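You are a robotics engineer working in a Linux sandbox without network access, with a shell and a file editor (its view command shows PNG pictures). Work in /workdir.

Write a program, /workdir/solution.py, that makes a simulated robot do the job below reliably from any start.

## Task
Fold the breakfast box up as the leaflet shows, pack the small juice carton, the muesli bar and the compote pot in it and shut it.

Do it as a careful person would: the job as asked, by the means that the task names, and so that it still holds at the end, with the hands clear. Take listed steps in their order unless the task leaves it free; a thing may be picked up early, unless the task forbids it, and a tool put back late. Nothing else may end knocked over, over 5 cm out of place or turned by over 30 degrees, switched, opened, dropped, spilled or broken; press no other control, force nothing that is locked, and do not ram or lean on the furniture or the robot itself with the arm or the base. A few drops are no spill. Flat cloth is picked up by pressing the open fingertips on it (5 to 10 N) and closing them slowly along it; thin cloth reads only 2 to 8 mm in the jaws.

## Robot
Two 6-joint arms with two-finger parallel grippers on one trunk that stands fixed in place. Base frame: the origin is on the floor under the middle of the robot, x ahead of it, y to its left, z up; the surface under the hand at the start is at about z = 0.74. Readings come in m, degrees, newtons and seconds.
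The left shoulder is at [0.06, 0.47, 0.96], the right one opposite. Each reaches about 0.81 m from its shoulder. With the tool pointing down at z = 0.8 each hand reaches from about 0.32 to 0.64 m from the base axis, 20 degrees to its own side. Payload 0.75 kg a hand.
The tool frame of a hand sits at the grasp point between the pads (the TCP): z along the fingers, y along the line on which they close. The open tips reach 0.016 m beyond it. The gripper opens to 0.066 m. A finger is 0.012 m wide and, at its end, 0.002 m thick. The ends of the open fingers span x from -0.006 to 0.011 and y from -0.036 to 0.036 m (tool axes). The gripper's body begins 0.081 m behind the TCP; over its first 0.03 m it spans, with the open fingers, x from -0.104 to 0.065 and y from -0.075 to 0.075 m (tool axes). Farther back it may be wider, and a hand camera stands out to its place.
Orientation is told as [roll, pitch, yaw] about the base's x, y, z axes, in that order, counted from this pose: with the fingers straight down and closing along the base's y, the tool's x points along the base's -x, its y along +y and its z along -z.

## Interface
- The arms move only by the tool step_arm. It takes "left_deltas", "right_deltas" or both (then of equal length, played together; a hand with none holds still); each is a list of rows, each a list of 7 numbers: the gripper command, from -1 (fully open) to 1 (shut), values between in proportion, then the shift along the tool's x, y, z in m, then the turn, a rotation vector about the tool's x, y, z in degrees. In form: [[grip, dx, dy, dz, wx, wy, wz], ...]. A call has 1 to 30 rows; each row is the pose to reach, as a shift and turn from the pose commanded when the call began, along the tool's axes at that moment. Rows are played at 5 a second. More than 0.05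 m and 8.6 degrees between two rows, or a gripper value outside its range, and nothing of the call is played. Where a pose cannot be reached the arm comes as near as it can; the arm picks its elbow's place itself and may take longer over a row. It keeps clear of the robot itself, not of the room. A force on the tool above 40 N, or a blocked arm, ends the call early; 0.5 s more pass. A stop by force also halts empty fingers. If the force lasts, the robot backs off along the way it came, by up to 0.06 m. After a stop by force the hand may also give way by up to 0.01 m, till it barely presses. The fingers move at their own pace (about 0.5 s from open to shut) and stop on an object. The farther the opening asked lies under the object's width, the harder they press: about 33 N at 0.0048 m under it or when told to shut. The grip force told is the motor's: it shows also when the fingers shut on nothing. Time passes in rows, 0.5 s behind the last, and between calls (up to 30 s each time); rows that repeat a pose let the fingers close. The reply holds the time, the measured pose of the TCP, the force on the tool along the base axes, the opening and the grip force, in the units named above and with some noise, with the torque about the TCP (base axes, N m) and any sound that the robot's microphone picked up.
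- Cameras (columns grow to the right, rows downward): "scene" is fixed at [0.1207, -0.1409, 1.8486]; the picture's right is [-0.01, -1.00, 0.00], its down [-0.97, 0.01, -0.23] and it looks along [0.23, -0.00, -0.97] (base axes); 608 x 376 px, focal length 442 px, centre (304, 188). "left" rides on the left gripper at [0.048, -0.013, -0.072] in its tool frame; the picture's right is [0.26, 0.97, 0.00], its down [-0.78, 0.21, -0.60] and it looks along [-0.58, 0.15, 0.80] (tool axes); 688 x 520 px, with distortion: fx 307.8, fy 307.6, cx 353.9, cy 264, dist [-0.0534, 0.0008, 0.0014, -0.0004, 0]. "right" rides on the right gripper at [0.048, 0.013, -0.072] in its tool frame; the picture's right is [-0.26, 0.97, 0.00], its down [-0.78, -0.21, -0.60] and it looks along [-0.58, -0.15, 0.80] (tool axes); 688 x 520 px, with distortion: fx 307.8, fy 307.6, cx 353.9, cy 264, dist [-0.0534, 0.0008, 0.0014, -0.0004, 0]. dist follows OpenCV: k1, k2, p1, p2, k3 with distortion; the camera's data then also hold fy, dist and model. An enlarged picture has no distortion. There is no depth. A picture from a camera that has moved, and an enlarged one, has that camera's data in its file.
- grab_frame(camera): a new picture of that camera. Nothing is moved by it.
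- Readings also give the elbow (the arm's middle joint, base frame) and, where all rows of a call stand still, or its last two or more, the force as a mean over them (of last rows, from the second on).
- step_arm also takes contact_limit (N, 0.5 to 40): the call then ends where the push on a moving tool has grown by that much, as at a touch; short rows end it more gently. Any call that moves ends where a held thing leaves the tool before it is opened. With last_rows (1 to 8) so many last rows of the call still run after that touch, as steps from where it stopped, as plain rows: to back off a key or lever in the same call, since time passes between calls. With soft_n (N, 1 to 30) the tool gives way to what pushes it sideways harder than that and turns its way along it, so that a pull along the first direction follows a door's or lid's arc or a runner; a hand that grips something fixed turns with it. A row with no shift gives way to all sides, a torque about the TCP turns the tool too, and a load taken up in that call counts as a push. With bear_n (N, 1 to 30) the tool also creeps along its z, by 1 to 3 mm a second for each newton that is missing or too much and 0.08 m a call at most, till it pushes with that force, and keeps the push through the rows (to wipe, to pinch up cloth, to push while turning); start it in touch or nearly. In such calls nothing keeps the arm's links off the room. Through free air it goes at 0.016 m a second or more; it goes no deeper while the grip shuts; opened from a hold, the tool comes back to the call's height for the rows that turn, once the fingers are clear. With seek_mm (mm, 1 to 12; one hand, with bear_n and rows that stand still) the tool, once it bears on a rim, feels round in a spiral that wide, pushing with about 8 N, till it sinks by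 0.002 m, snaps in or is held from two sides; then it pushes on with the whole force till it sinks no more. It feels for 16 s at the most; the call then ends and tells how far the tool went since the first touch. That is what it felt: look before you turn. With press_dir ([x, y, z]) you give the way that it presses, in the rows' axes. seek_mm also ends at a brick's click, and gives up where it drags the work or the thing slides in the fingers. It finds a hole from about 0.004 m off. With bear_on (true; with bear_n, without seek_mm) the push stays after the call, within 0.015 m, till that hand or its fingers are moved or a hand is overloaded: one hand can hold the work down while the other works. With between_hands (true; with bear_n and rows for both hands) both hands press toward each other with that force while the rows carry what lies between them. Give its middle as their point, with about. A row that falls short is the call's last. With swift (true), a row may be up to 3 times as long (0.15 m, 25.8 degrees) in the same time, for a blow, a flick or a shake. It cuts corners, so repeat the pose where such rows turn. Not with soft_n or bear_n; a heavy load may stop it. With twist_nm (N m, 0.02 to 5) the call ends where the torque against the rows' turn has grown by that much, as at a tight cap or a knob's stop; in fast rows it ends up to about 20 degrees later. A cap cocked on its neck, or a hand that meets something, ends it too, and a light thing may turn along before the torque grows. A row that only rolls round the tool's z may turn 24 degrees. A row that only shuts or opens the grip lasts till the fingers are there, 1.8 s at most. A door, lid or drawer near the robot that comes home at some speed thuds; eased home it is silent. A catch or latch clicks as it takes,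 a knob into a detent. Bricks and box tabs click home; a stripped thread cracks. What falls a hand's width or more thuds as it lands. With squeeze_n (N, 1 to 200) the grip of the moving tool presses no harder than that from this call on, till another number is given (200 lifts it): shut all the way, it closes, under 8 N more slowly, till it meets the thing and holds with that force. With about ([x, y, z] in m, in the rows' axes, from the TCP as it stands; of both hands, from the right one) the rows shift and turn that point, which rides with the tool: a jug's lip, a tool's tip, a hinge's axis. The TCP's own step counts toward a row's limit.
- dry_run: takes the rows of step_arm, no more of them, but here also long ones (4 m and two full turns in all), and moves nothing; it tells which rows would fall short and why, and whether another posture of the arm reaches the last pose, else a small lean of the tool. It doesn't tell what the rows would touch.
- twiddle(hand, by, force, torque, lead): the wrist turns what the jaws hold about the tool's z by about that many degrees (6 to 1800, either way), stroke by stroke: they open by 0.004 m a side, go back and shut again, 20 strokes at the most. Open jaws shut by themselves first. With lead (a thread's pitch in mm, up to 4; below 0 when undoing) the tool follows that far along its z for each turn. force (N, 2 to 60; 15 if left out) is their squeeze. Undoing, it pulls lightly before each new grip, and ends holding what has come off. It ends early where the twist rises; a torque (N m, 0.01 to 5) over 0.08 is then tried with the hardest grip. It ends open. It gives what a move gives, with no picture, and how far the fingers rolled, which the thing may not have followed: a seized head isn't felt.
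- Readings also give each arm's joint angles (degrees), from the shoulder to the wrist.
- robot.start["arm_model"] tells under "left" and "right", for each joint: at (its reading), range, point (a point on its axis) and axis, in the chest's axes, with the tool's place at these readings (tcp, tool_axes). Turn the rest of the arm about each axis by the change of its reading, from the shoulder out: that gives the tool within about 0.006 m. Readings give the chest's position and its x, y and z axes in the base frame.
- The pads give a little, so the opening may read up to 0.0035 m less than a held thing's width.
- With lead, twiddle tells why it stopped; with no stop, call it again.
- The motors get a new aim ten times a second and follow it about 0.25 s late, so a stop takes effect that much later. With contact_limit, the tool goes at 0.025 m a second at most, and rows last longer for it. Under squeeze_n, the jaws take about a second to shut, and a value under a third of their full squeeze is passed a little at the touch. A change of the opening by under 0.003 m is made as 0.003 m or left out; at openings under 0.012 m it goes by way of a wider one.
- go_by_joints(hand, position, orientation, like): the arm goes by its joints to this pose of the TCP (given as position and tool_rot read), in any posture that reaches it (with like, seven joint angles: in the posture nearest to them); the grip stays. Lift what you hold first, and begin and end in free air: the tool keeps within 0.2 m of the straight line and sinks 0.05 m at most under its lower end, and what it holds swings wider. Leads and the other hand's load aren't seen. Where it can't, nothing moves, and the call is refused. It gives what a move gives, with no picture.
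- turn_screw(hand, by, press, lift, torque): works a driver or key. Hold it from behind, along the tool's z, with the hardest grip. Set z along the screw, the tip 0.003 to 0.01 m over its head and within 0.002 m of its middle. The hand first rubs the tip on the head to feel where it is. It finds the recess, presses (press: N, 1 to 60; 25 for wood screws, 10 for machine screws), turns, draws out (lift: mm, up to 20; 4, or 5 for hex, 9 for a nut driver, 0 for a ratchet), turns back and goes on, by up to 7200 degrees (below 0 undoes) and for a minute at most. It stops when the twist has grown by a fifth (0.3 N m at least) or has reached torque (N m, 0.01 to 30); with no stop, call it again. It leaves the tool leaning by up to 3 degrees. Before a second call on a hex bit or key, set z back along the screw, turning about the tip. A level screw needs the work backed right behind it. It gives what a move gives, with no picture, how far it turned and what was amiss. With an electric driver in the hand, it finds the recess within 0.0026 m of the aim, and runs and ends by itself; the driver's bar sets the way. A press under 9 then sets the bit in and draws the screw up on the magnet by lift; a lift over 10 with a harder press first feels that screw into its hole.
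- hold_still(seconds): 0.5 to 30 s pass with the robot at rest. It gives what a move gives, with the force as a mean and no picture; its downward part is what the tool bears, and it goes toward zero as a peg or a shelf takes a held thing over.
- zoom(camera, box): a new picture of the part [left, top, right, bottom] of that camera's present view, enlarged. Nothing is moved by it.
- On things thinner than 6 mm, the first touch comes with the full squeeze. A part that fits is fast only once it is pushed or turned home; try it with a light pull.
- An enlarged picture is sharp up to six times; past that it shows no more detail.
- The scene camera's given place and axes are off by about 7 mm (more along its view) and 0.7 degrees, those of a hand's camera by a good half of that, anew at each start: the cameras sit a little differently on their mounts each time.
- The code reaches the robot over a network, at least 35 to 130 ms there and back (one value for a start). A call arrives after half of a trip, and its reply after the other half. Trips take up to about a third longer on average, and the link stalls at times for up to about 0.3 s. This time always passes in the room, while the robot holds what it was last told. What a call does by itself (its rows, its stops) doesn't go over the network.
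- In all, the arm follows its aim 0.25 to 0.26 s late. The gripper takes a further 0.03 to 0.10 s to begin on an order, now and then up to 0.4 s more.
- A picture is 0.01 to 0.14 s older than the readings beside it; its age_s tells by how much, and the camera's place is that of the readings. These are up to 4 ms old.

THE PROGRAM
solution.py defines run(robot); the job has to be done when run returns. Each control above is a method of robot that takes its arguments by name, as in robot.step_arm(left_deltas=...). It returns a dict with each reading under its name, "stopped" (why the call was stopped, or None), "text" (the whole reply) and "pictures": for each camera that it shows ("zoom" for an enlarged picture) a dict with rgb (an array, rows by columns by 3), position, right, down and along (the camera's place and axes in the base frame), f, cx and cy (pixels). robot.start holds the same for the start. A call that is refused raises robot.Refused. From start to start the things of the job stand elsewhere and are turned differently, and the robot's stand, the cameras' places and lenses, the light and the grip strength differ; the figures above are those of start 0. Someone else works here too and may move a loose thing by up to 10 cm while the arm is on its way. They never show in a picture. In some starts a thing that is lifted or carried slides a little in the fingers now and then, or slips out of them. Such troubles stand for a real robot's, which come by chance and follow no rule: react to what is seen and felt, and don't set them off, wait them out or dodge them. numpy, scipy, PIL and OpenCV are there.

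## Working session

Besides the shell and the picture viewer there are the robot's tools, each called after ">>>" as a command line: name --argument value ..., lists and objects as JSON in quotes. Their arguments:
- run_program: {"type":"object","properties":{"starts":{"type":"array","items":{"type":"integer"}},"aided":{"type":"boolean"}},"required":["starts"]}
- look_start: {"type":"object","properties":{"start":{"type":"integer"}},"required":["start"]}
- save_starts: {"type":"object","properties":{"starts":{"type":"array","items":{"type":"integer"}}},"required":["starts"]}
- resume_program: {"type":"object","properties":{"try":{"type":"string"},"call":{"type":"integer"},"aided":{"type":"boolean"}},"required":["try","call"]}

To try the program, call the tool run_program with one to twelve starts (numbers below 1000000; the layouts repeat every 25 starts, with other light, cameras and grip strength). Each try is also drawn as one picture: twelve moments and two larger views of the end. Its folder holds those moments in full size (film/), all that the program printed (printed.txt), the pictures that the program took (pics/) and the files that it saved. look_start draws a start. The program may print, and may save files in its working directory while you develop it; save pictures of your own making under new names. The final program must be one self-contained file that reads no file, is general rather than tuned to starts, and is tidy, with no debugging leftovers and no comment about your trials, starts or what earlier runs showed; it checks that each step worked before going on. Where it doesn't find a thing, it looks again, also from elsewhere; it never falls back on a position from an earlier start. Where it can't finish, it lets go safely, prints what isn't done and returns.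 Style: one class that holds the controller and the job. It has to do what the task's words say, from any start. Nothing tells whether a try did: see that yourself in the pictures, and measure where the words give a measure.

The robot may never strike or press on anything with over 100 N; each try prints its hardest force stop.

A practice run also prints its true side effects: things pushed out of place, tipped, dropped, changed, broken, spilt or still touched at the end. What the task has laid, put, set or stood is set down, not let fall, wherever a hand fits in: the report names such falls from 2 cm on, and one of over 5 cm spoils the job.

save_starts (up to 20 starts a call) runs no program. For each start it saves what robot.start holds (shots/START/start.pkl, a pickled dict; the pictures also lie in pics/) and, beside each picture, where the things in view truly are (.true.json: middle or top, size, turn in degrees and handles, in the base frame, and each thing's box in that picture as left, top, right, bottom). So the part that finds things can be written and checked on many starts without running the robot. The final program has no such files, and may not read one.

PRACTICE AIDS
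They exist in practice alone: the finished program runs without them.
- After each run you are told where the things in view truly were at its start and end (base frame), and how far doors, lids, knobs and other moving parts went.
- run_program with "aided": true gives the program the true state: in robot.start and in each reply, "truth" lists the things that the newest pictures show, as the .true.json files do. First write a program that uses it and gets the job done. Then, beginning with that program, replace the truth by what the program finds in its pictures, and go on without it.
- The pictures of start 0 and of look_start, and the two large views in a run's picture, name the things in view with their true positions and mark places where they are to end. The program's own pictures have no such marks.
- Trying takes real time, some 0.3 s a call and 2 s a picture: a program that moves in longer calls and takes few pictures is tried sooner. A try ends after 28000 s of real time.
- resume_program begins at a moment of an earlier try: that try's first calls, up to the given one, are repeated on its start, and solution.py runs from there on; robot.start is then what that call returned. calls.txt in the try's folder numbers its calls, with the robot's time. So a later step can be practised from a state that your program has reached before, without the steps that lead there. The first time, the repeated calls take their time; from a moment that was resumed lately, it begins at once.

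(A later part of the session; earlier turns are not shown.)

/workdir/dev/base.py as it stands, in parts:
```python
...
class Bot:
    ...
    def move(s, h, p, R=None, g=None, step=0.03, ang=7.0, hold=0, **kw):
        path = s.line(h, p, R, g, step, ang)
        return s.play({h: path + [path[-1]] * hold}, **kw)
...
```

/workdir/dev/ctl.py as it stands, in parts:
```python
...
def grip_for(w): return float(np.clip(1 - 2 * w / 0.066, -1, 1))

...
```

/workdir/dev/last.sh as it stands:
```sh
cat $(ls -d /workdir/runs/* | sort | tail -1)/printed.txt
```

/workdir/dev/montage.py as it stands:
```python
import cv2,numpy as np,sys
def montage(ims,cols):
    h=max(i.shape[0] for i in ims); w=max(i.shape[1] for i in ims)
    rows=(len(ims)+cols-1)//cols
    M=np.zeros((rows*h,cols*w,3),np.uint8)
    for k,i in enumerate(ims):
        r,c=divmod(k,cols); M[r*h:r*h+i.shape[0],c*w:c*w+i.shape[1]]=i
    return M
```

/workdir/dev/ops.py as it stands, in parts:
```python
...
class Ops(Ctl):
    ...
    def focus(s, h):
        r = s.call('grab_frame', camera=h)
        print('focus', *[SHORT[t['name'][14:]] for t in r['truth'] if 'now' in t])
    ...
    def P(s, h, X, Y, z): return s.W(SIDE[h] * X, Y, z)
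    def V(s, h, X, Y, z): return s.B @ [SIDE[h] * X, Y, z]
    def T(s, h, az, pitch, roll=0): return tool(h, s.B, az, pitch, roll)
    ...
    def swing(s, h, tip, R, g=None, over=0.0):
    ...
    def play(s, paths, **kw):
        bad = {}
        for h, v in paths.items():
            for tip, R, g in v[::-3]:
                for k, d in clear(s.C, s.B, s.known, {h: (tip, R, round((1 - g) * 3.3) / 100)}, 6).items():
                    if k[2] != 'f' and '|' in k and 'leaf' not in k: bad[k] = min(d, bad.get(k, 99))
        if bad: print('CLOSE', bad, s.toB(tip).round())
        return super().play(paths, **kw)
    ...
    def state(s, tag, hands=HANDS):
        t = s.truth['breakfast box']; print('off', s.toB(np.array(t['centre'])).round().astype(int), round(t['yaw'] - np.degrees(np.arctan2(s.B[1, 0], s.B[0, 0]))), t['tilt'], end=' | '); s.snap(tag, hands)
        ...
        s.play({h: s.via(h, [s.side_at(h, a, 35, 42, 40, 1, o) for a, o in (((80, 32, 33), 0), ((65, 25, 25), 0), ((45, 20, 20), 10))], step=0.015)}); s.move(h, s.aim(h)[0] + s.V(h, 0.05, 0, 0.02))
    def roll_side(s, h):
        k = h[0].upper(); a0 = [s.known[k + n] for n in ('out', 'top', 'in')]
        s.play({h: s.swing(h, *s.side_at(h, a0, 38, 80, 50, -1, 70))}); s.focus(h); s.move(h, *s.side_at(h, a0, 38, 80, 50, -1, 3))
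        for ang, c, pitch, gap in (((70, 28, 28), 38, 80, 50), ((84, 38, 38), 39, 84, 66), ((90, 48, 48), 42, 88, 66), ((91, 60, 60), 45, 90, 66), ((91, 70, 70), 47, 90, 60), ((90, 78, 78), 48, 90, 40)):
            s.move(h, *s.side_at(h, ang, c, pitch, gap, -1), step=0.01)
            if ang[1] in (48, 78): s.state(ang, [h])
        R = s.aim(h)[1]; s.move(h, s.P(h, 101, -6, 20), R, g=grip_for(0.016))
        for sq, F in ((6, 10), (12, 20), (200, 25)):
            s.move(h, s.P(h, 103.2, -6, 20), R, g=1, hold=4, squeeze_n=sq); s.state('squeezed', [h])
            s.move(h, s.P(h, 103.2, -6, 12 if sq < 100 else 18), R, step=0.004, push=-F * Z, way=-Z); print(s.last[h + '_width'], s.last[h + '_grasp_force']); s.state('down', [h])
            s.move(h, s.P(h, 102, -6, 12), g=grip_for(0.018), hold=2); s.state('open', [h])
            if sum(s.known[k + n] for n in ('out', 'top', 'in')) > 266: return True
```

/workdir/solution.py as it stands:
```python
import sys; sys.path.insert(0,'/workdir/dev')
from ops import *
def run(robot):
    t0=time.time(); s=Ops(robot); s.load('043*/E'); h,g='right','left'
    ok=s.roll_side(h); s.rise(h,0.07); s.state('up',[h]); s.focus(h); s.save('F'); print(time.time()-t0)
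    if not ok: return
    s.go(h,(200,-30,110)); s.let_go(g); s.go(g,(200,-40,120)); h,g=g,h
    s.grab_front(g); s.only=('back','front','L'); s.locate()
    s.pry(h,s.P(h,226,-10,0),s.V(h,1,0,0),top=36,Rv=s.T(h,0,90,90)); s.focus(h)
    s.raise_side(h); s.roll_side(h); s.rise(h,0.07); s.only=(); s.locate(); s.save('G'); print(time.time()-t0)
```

>>> resume_program --try "043_start14" --call 308 --aided true

```text
start 14: the program ran to its end; ended at 502 s after 23 calls; force stops 0; side effects: takeaway front is still touched; picture: runs/044_start14/film.png
truly, at the start (base frame, m): breakfast box middle [0.292, 0.058, 0.741], turned -88.0 degrees; small juice carton middle [0.486, -0.257, 0.756], turned 114.0 degrees; breakfast box inside top [0.296, 0.058, 0.742], turned -88.0 degrees; muesli bar middle [0.459, 0.269, 0.749], turned 77.0 degrees; compote pot middle [0.666, -0.156, 0.757], turned 39.0 degrees; breakfast box right outer wall middle [0.297, -0.077, 0.741], turned to 0.0 degrees (shut 90.0, open 0.0); breakfast box right wall top middle [0.298, -0.108, 0.741], turned to 0.0 degrees (shut 90.0, open 0.0); breakfast box left outer wall middle [0.288, 0.193, 0.741], turned to 0.0 degrees (shut 90.0, open 0.0); breakfast box right inner wall middle [0.299, -0.139, 0.741], turned to 0.0 degrees (shut 90.0, open 0.0); breakfast box right front ear middle [0.211, -0.074, 0.741], turned to -0.0 degrees (shut 90.0, open 0.0); breakfast box left back ear middle [0.374, 0.19, 0.741], turned to 0.0 degrees (shut 90.0, open 0.0); breakfast box left wall top middle [0.287, 0.224, 0.741], turned to 0.0 degrees (shut 90.0, open 0.0); breakfast box left inner wall middle [0.286, 0.255, 0.741], turned to 0.0 degrees (shut 90.0, open 0.0); breakfast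 box right back ear middle [0.383, -0.069, 0.741], turned to 0.0 degrees (shut 90.0, open 0.0); breakfast box left front ear middle [0.202, 0.184, 0.741], turned to -0.0 degrees (shut 90.0, open 0.0); breakfast box back wall middle [0.38, 0.061, 0.741], turned to -0.0 degrees (shut 90.0, open 0.0)
truly, at the end (base frame, m): breakfast box middle [0.38, -0.005, 0.741], turned -92.0 degrees; breakfast box inside top [0.384, -0.005, 0.742], turned -92.0 degrees; muesli bar middle [0.331, 0.45, 0.749], turned -180.0 degrees; compote pot middle [0.442, -0.453, 0.757], turned 18.0 degrees; breakfast box right inner wall middle [0.375, -0.121, 0.803], turned to 74.3 degrees (shut 90.0, open 0.0); breakfast box front wall middle [0.321, -0.002, 0.77], turned to 89.6 degrees (shut 90.0, open 0.0); breakfast box left front ear middle [0.352, 0.099, 0.769], turned to 91.2 degrees (shut 90.0, open 0.0); breakfast box right wall top middle [0.374, -0.147, 0.789], turned to 30.6 degrees (shut 90.0, open 0.0); breakfast box right outer wall middle [0.375, -0.129, 0.764], turned to 51.7 degrees (shut 90.0, open 0.0); breakfast box right back ear middle [0.411, -0.11, 0.771], turned to 89.5 degrees (shut 90.0, open 0.0); breakfast box right lid wing middle [0.444, -0.127, 0.858], turned to 1.5 degrees (shut 90.0, open 0.0); breakfast box left back ear middle [0.42, 0.097, 0.771], turned to 91.2 degrees (shut 90.0, open 0.0); breakfast box left outer wall middle [0.386, 0.13, 0.741], turned to 0.2 degrees (shut 90.0, open 0.0); breakfast box back wall middle [0.441, -0.007, 0.77], turned to 84.3 degrees (shut 90.0, open 0.0); breakfast box lid middle [0.449, -0.008, 0.856], turned to 0.9 degrees (shut 90.0, open 0.0); breakfast box left wall top middle [0.387, 0.161, 0.741], turned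 to -0.3 degrees (shut 90.0, open 0.0)
truly, parts that move: breakfast box right outer wall turns from 90 (shut) to 0 (open) degrees: 0 at the start, -0.1 to 90.5 on the way, 51.7 at the end; breakfast box right wall top turns from 90 (shut) to 0 (open) degrees: 0 at the start, -0.8 to 59 on the way, 30.6 at the end; breakfast box left outer wall turns from 90 (shut) to 0 (open) degrees: 0 at the start, 0 to 0.3 on the way, 0.2 at the end; breakfast box right inner wall turns from 90 (shut) to 0 (open) degrees: 0 at the start, 0 to 135.4 on the way, 74.3 at the end; breakfast box right front ear turns from 90 (shut) to 0 (open) degrees: -0 at the start, -1.9 to 158 on the way, 88.1 at the end; breakfast box left back ear turns from 90 (shut) to 0 (open) degrees: 0 at the start, -7.6 to 164.3 on the way, 91.2 at the end; breakfast box left wall top turns from 90 (shut) to 0 (open) degrees: 0 at the start, -0.3 to 0 on the way, -0.3 at the end; breakfast box left inner wall turns from 90 (shut) to 0 (open) degrees: 0 at the start, 0 to 0.3 on the way, 0.3 at the end
focus front Lfear Rin Lbear Lout Rtop back Ltop Rout Rwing lid Lwing
off [0 0 1] 0 0 | (90, 48, 48) r[95 -4 59]F[11 -7  2] Rbear 90 Rfear 90 Rin 73 Rout 90 Rtop 23 back 87 front 90
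off [0 0 1] 0 0 | (90, 78, 78) r[99 -7 18]F[-2  2  4] Rbear 90 Rfear 90 Rin 130 Rout 90 Rtop 22 back 87 front 90
off [0 0 1] -1 0 | squeezed r[104  -8  19]F[-9  5  0] Rbear 90 Rfear 90 Rin 126 Rout 90 Rtop 53 back 87 front 90
0.0062 5.2
off [ 1 -1  1] -1 0 | down r[104  -9   5]F[-1  0 10] Rbear 90 Rfear 90 Rin 125 Rout 90 Rtop 55 back 87 front 90
off [ 1 -1  1] -1 0 | open r[102  -7  10]F[ 0  0 -7] Rbear 90 Rfear 90 Rin 126 Rout 90 Rtop 45 back 87 front 90
off [ 0 -1  1] -1 0 | squeezed r[104  -6  19]F[-14   9  -9] Rbear 90 Rfear 90 Rin 126 Rout 90 Rtop 53 back 87 front 90
0.0057 11.2
off [ 1 -1  1] -1 0 | down r[105  -9   4]F[-2  1 21] Rbear 90 Rfear 90 Rin 121 Rout 90 Rtop 59 back 87 front 90
off [ 1 -1  1] -1 0 | open r[103  -6  11]F[-4  1 -6] Rbear 90 Rfear 90 Rin 123 Rout 90 Rtop 48 back 87 front 90
off [ 2 -2  1] -1 0 | squeezed r[105  -8  12]F[-13   9 -10] Rbear 90 Rfear 90 Rin 127 Rout 90 Rtop 53 back 87 front 90
0.005 33.1
off [ 2 -2  1] -2 0 | down r[106  -9  11]F[-5  4 37] Rbear 90 Rfear 90 Rin 126 Rout 90 Rtop 54 back 87 front 90
off [ 2 -2  1] -2 0 | open r[102  -9   7]F[ 5 -5  1] Rbear 90 Rfear 90 Rin 122 Rout 90 Rtop 47 back 87 front 90
off [ 2 -2  1] -1 0 | up r[102 -10  76]F[ 0  1 -7] Rbear 90 Rfear 88 Rin 74 Rout 52 Rtop 31 back 84 front 90
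focus Rin front Lfear Rtop Rfear Rout Rbear Rwing Lbear Lout back lid
CHECKPOINT F call 331
168.2058720588684
```

```bash
cd /workdir; sh dev/last.sh | head -c -1900
```

```text
(no output)
```

```bash
cd /workdir
python - <<'E'
t=open('dev/ops.py').read()
a=t.index("    def roll_side")
t=t[:a]+'''    def roll_side(s, h):
        k = h[0].upper(); a0 = [s.known[k + n] for n in ('out', 'top', 'in')]; R = rv(8 * s.B[:, 0]) @ s.T(h, 0, 90, 90); R1 = rv(8 * s.B[:, 0]) @ s.T(h, 0, 78, 90)
        def at(X, z, gap, R=R): return s.P(h, X, -6, z) + R[:, 1] * np.sign(R[:, 1] @ s.V(h, 1, 0, 0)) * gap / 2000, R, grip_for(gap / 1000)
        s.play({h: s.swing(h, *at(205, 70, 20, R1))}); s.focus(h)
        for w in ((125, 68, 20, R1), (104, 70, 20, R1), (97, 67, 20, R1), (93, 61, 26), (91, 54, 30), (84, 40, 36), (82, 26, 36), (88, 19, 24)):
            s.move(h, *at(*w), step=0.012); s.state(w[:2], [h])
        for sq, F in ((12, 0), (200, 0), (18, 30)):
            s.move(h, s.P(h, 103.2, -6, 17), R, g=1, hold=4, squeeze_n=sq); print(s.last[h + '_width'], s.last[h + '_grasp_force']); s.state('squeezed', [h])
            if F: s.move(h, s.P(h, 103.2, -6, 15), R, step=0.004, push=-F * Z, way=-Z); s.state('down', [h])
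            s.move(h, s.P(h, 102, -6, 16), g=grip_for(0.022), hold=2); s.state('open', [h])
            if sum(s.known[k + n] for n in ('out', 'top', 'in')) > 266: return True
'''
open('dev/ops.py','w').write(t)
E
sed -i "s/h,g='right','left'/h,g='right','left'; s.only=('back','Rin','Rout','Rtop')/" solution.py
```

```text
(no output)
```

>>> resume_program --try "043_start14" --call 308 --aided true

```text
start 14: the program ran to its end; ended at 627 s after 87 calls; force stops 1, the hardest at 53 N; side effects: takeaway front is still touched; picture: runs/045_start14/film.png
truly, at the start (base frame, m): breakfast box middle [0.292, 0.058, 0.741], turned -88.0 degrees; small juice carton middle [0.486, -0.257, 0.756], turned 114.0 degrees; breakfast box inside top [0.296, 0.058, 0.742], turned -88.0 degrees; muesli bar middle [0.459, 0.269, 0.749], turned 77.0 degrees; compote pot middle [0.666, -0.156, 0.757], turned 39.0 degrees; breakfast box right outer wall middle [0.297, -0.077, 0.741], turned to 0.0 degrees (shut 90.0, open 0.0); breakfast box right wall top middle [0.298, -0.108, 0.741], turned to 0.0 degrees (shut 90.0, open 0.0); breakfast box left outer wall middle [0.288, 0.193, 0.741], turned to 0.0 degrees (shut 90.0, open 0.0); breakfast box right inner wall middle [0.299, -0.139, 0.741], turned to 0.0 degrees (shut 90.0, open 0.0); breakfast box right front ear middle [0.211, -0.074, 0.741], turned to -0.0 degrees (shut 90.0, open 0.0); breakfast box left back ear middle [0.374, 0.19, 0.741], turned to 0.0 degrees (shut 90.0, open 0.0); breakfast box left wall top middle [0.287, 0.224, 0.741], turned to 0.0 degrees (shut 90.0, open 0.0); breakfast box left inner wall middle [0.286, 0.255, 0.741], turned to 0.0 degrees (shut 90.0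, open 0.0); breakfast box right back ear middle [0.383, -0.069, 0.741], turned to 0.0 degrees (shut 90.0, open 0.0); breakfast box left front ear middle [0.202, 0.184, 0.741], turned to -0.0 degrees (shut 90.0, open 0.0); breakfast box back wall middle [0.38, 0.061, 0.741], turned to -0.0 degrees (shut 90.0, open 0.0)
truly, at the end (base frame, m): breakfast box middle [0.386, -0.006, 0.741], turned -92.0 degrees; breakfast box inside top [0.39, -0.006, 0.742], turned -92.0 degrees; muesli bar middle [0.331, 0.45, 0.749], turned -180.0 degrees; compote pot middle [0.442, -0.453, 0.757], turned 18.0 degrees; breakfast box front wall middle [0.328, -0.004, 0.77], turned to 90.9 degrees (shut 90.0, open 0.0); breakfast box right front ear middle [0.349, -0.109, 0.768], turned to 88.3 degrees (shut 90.0, open 0.0); breakfast box left lid wing middle [0.457, 0.111, 0.858], turned to -0.1 degrees (shut 90.0, open 0.0); breakfast box left front ear middle [0.357, 0.098, 0.768], turned to 91.3 degrees (shut 90.0, open 0.0); breakfast box right inner wall middle [0.381, -0.123, 0.803], turned to 72.9 degrees (shut 90.0, open 0.0); breakfast box left back ear middle [0.425, 0.096, 0.771], turned to 91.1 degrees (shut 90.0, open 0.0); breakfast box right outer wall middle [0.381, -0.13, 0.764], turned to 51.1 degrees (shut 90.0, open 0.0); breakfast box right back ear middle [0.417, -0.111, 0.771], turned to 89.0 degrees (shut 90.0, open 0.0); breakfast box right wall top middle [0.38, -0.148, 0.789], turned to 29.9 degrees (shut 90.0, open 0.0); breakfast box left outer wall middle [0.391, 0.129, 0.741], turned to -0.0 degrees (shut 90.0, open 0.0); breakfast box lid middle [0.453, -0.008, 0.856], turned to 1.1 degrees (shut 90.0, open 0.0); breakfast box back wall middle [0.447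, -0.008, 0.77], turned to 85.2 degrees (shut 90.0, open 0.0)
truly, parts that move: breakfast box right outer wall turns from 90 (shut) to 0 (open) degrees: 0 at the start, 0 to 90.5 on the way, 51.1 at the end; breakfast box right wall top turns from 90 (shut) to 0 (open) degrees: 0 at the start, 0 to 56.3 on the way, 29.9 at the end; breakfast box left outer wall turns from 90 (shut) to 0 (open) degrees: 0 at the start, -0.1 to 1.2 on the way, -0 at the end; breakfast box right inner wall turns from 90 (shut) to 0 (open) degrees: 0 at the start, 0 to 133.6 on the way, 72.9 at the end; breakfast box right front ear turns from 90 (shut) to 0 (open) degrees: -0 at the start, -0 to 90 on the way, 88.3 at the end; breakfast box left back ear turns from 90 (shut) to 0 (open) degrees: 0 at the start, 0 to 91.3 on the way, 91.1 at the end; breakfast box left wall top turns from 90 (shut) to 0 (open) degrees: 0 at the start, -1 to 1.3 on the way, 1.3 at the end; breakfast box left inner wall turns from 90 (shut) to 0 (open) degrees: 0 at the start, 0 to 33.7 on the way, 10.8 at the end
in 124 Rout 90 Rtop 56 back 87
off [ 1 -1  1] -1 0 | up r[105  -9  81]F[ 0  0 -6] Rin 73 Rout 52 Rtop 30 back 87
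focus Rin front Lfear Rtop Rfear Rout Rwing Rbear Lbear Lout back lid
CHECKPOINT F call 329
167.60622572898865
box [  0.384   -0.004  -91.3182] tilt 0 Lbear 91 Lfear 91 back 85 front 89
pry 7.6 0.0505 1.8 to 36 0.0504 1.7 Lbear 91 Lfear 91 Lin 34 back 85 front 90 -> Lbear 91 Lfear 91 Lin 11 back 85 front 90
focus front Rfear Lin Ltop Lout Lfear Rin Lbear Rout Lwing Rbear back
off [1 1 1] -1 0 | under l[-208    8   28]F[-11  -6   6] Lbear 91 Lfear 91 Lin 11 back 85 front 90
off [2 2 1] -1 0 | (82, 32, 33) l[-63  -4 113]F[-7 -6  3] Lbear 91 Lfear 91 Lin 11 back 85 front 90
off [2 2 1] -1 0 | (89, 45, 45) l[-43  -5  94]F[-7 -5  4] Lbear 91 Lfear 91 Lin 11 back 85 front 90
focus front Rfear Lin Rin Ltop Rout Rbear Rtop Lout Lwing back Lfear
off [1 2 1] -1 0 | (125, 68) l[-129   -3   79]F[-8 -7  1] Lbear 91 Lfear 91 Lin 11 back 85 front 89
off [1 2 1] -1 0 | (104, 70) l[-108   -4   82]F[-8 -7  1] Lbear 91 Lfear 91 Lin 11 back 85 front 89
off [1 2 1] -1 0 | (97, 67) l[-102   -2   80]F[-8 -7  2] Lbear 91 Lfear 91 Lin 11 back 85 front 89
off [1 2 1] -1 0 | (93, 61) l[-100   -3   75]F[-10  -7   1] Lbear 91 Lfear 91 Lin 11 back 85 front 89
off [1 2 1] -1 0 | (91, 54) l[-100   -1   67]F[-2 -1  2] Lbear 91 Lfear 91 Lin 11 back 85 front 89
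off [1 2 1] -1 0 | (84, 40) l[-96  -1  54]F[-7 -6  2] Lbear 91 Lfear 91 Lin 11 back 85 front 89
off [1 2 1] -1 0 | (82, 26) l[-94  -1  40]F[-8 -7  3] Lbear 91 Lfear 91 Lin 11 back 85 front 89
off [1 2 1] -1 0 | (88, 19) l[-93   0  33]F[-2 -2  3] Lbear 91 Lfear 91 Lin 11 back 85 front 89
0.0013 32.3
off [1 2 1] -1 0 | squeezed l[-97   1  31]F[-1  0  5] Lbear 91 Lfear 96 Lin 11 back 85 front 89
off [1 2 1] -1 0 | open l[-97  -3  28]F[-8 -4  2] Lbear 91 Lfear 91 Lin 11 back 85 front 89
0.0011 33.1
off [2 2 1] -1 0 | squeezed l[-99  -2  27]F[1 1 5] Lbear 91 Lfear 94 Lin 11 back 85 front 90
off [2 2 1] -1 0 | open l[-98  -2  27]F[-4 -3  4] Lbear 91 Lfear 91 Lin 11 back 85 front 90
0.0015 16.9
off [2 2 1] -1 0 | squeezed l[-98  -2  27]F[6 3 3] Lbear 91 Lfear 94 Lin 11 back 85 front 90
off [2 2 1] -1 0 | down l[-100   -2   19]F[ 6  7 30] Lbear 91 Lfear 92 Lin 11 back 85 front 92
off [2 2 1] -1 0 | open l[-99  -8  15]F[ 6  4 -5] Lbear 91 Lfear 91 Lin 11 back 85 front 91
box [  0.3858  -0.0059 -92.1771] tilt 0 Lbear 91 Lfear 91 Lin 11 Rbear 89 Rfear 88 Rin 73 Rout 51 Rtop 30 back 85 front 91
CHECKPOINT G call 395
605.7017595767975
```

```bash
cd /workdir; sh dev/last.sh | head -c -1900
```

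```text
focus front Lfear Rin Rtop Lbear Rout Lout Rfear Rwing back Rbear Ltop
off [0 0 1] 0 0 | (125, 68) r[135  -5  67]F[ 8 -6  3] Rin 53 Rout 65 Rtop 15 back 87
off [0 0 1] 0 0 | (104, 70) r[114  -5  69]F[ 8 -6  1] Rin 52 Rout 82 Rtop 16 back 87
off [0 0 1] 0 0 | (97, 67) r[105  -5  67]F[ 8 -7  2] Rin 56 Rout 89 Rtop 17 back 87
off [0 0 1] 0 0 | (93, 61) r[105  -4  64]F[ 9 -6  4] Rin 72 Rout 90 Rtop 23 back 87
off [0 0 1] 0 0 | (91, 54) r[105  -5  56]F[ 2 -1  6] Rin 95 Rout 90 Rtop 30 back 87
off [0 0 1] 0 0 | (84, 40) r[101  -5  42]F[ 8 -7  5] Rin 110 Rout 87 Rtop 27 back 87
off [0 0 1] 0 0 | (82, 26) r[99 -6 28]F[ 3 -1  3] Rin 124 Rout 89 Rtop 25 back 87
off [0 0 1] 0 0 | (88, 19) r[98 -6 22]F[ 0 -1  4] Rin 134 Rout 90 Rtop 25 back 87
0.0066 7.0
off [0 0 1] 0 0 | squeezed r[103  -7  19]F[-2  0  7] Rin 128 Rout 90 Rtop 50 back 87
off [0 0 1] 0 0 | open r[102  -6  17]F[10 -7  3] Rin 125 Rout 90 Rtop 41 back 87
0.005 32.9
off [-1  1  1] 0 0 | squeezed r[103  -5  18]F[-10   6   0] Rin 127 Rout 90 Rtop 52 back 87
off [-1  1  1] 0 0 | open r[103  -5  17]F[-1  1  2] Rin 125 Rout 90 Rtop 45 back 87
0.0053 18.1
off [0 0 1] 0 0 | squeezed r[103  -6  17]F[-3  1  0] Rin 126 Rout 90 Rtop 53 back 87
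off [1 0 1] -1 0 | down r[105 -10   4]F[-5  4 28] Rin 123 Rout 90 Rtop 56 back 87
STOPPED stopped in row 1 (right hand): the force on the tool passed its limit at 53 N (the readings are from after the stop); the commanded pose is now the measured one
off [0 0 1] -1 0 | open r[111  -9   3]F[0 0 5] Rin 124 Rout 90 Rtop 56 back 87
off [ 1 -1  1] -1 0 | up r[105  -9  81]F[ 0  0 -6] Rin 73 Rout 52 Rtop 30 back 87
focus Rin front Lfear Rtop Rfear Rout Rwing Rbear Lbear Lout back lid
CHECKPOINT F call 329
167.60622572898865
box [  0.384   -0.004  -91.3182] tilt 0 Lbear 91 Lfear 91 back 85 front 89
pry 7.6 0.0505 1.8 to 36 0.0504 1.7 Lbear 91 Lfear 91 Lin 34 back 85 front 90 -> Lbear 91 Lfear 91 Lin 11 back 85 front 90
focus front Rfear Lin Ltop Lout Lfear Rin Lbear Rout Lwing Rbear back
off [1 1 1] -1 0 | under l[-208    8   28]F[-11  -6   6] Lbear 91 Lfear 91 Lin 11 back 85 front 90
off [2 2 
```

```bash
cd /workdir; ls; ls dev; wc -l dev/*.py; cat solution.py
```

```text
dev
pics
runs
shots
solution.py
start0
__pycache__
a.png
b.png
base.py
cal1.pkl
cal1.py
cal2.py
ctl.py
fr.py
fr2.py
fr3.py
fr4.py
geo.py
last.sh
m0.png
m1.png
m2.png
montage.py
ops.py
rect0.py
show.py
t1.py
t2.py
t3.py
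t4.py
t5.py
vis.py
  100 dev/base.py
   20 dev/cal1.py
   30 dev/cal2.py
  178 dev/ctl.py
   14 dev/fr.py
   19 dev/fr2.py
   14 dev/fr3.py
   12 dev/fr4.py
   72 dev/geo.py
    8 dev/montage.py
  230 dev/ops.py
   21 dev/rect0.py
   15 dev/show.py
   19 dev/t1.py
   25 dev/t2.py
   10 dev/t3.py
   12 dev/t4.py
   11 dev/t5.py
  138 dev/vis.py
  948 total
import sys; sys.path.insert(0,'/workdir/dev')
from ops import *
def run(robot):
    t0=time.time(); s=Ops(robot); s.load('043*/E'); h,g='right','left'; s.only=('back','Rin','Rout','Rtop')
    ok=s.roll_side(h); s.rise(h,0.07); s.state('up',[h]); s.focus(h); s.save('F'); print(time.time()-t0)
    if not ok: return
    s.go(h,(200,-30,110)); s.let_go(g); s.go(g,(200,-40,120)); h,g=g,h
    s.grab_front(g); s.only=('back','front','L'); s.locate()
    s.pry(h,s.P(h,226,-10,0),s.V(h,1,0,0),top=36,Rv=s.T(h,0,90,90)); s.focus(h)
    s.raise_side(h); s.roll_side(h); s.rise(h,0.07); s.only=(); s.locate(); s.save('G'); print(time.time()-t0)
```

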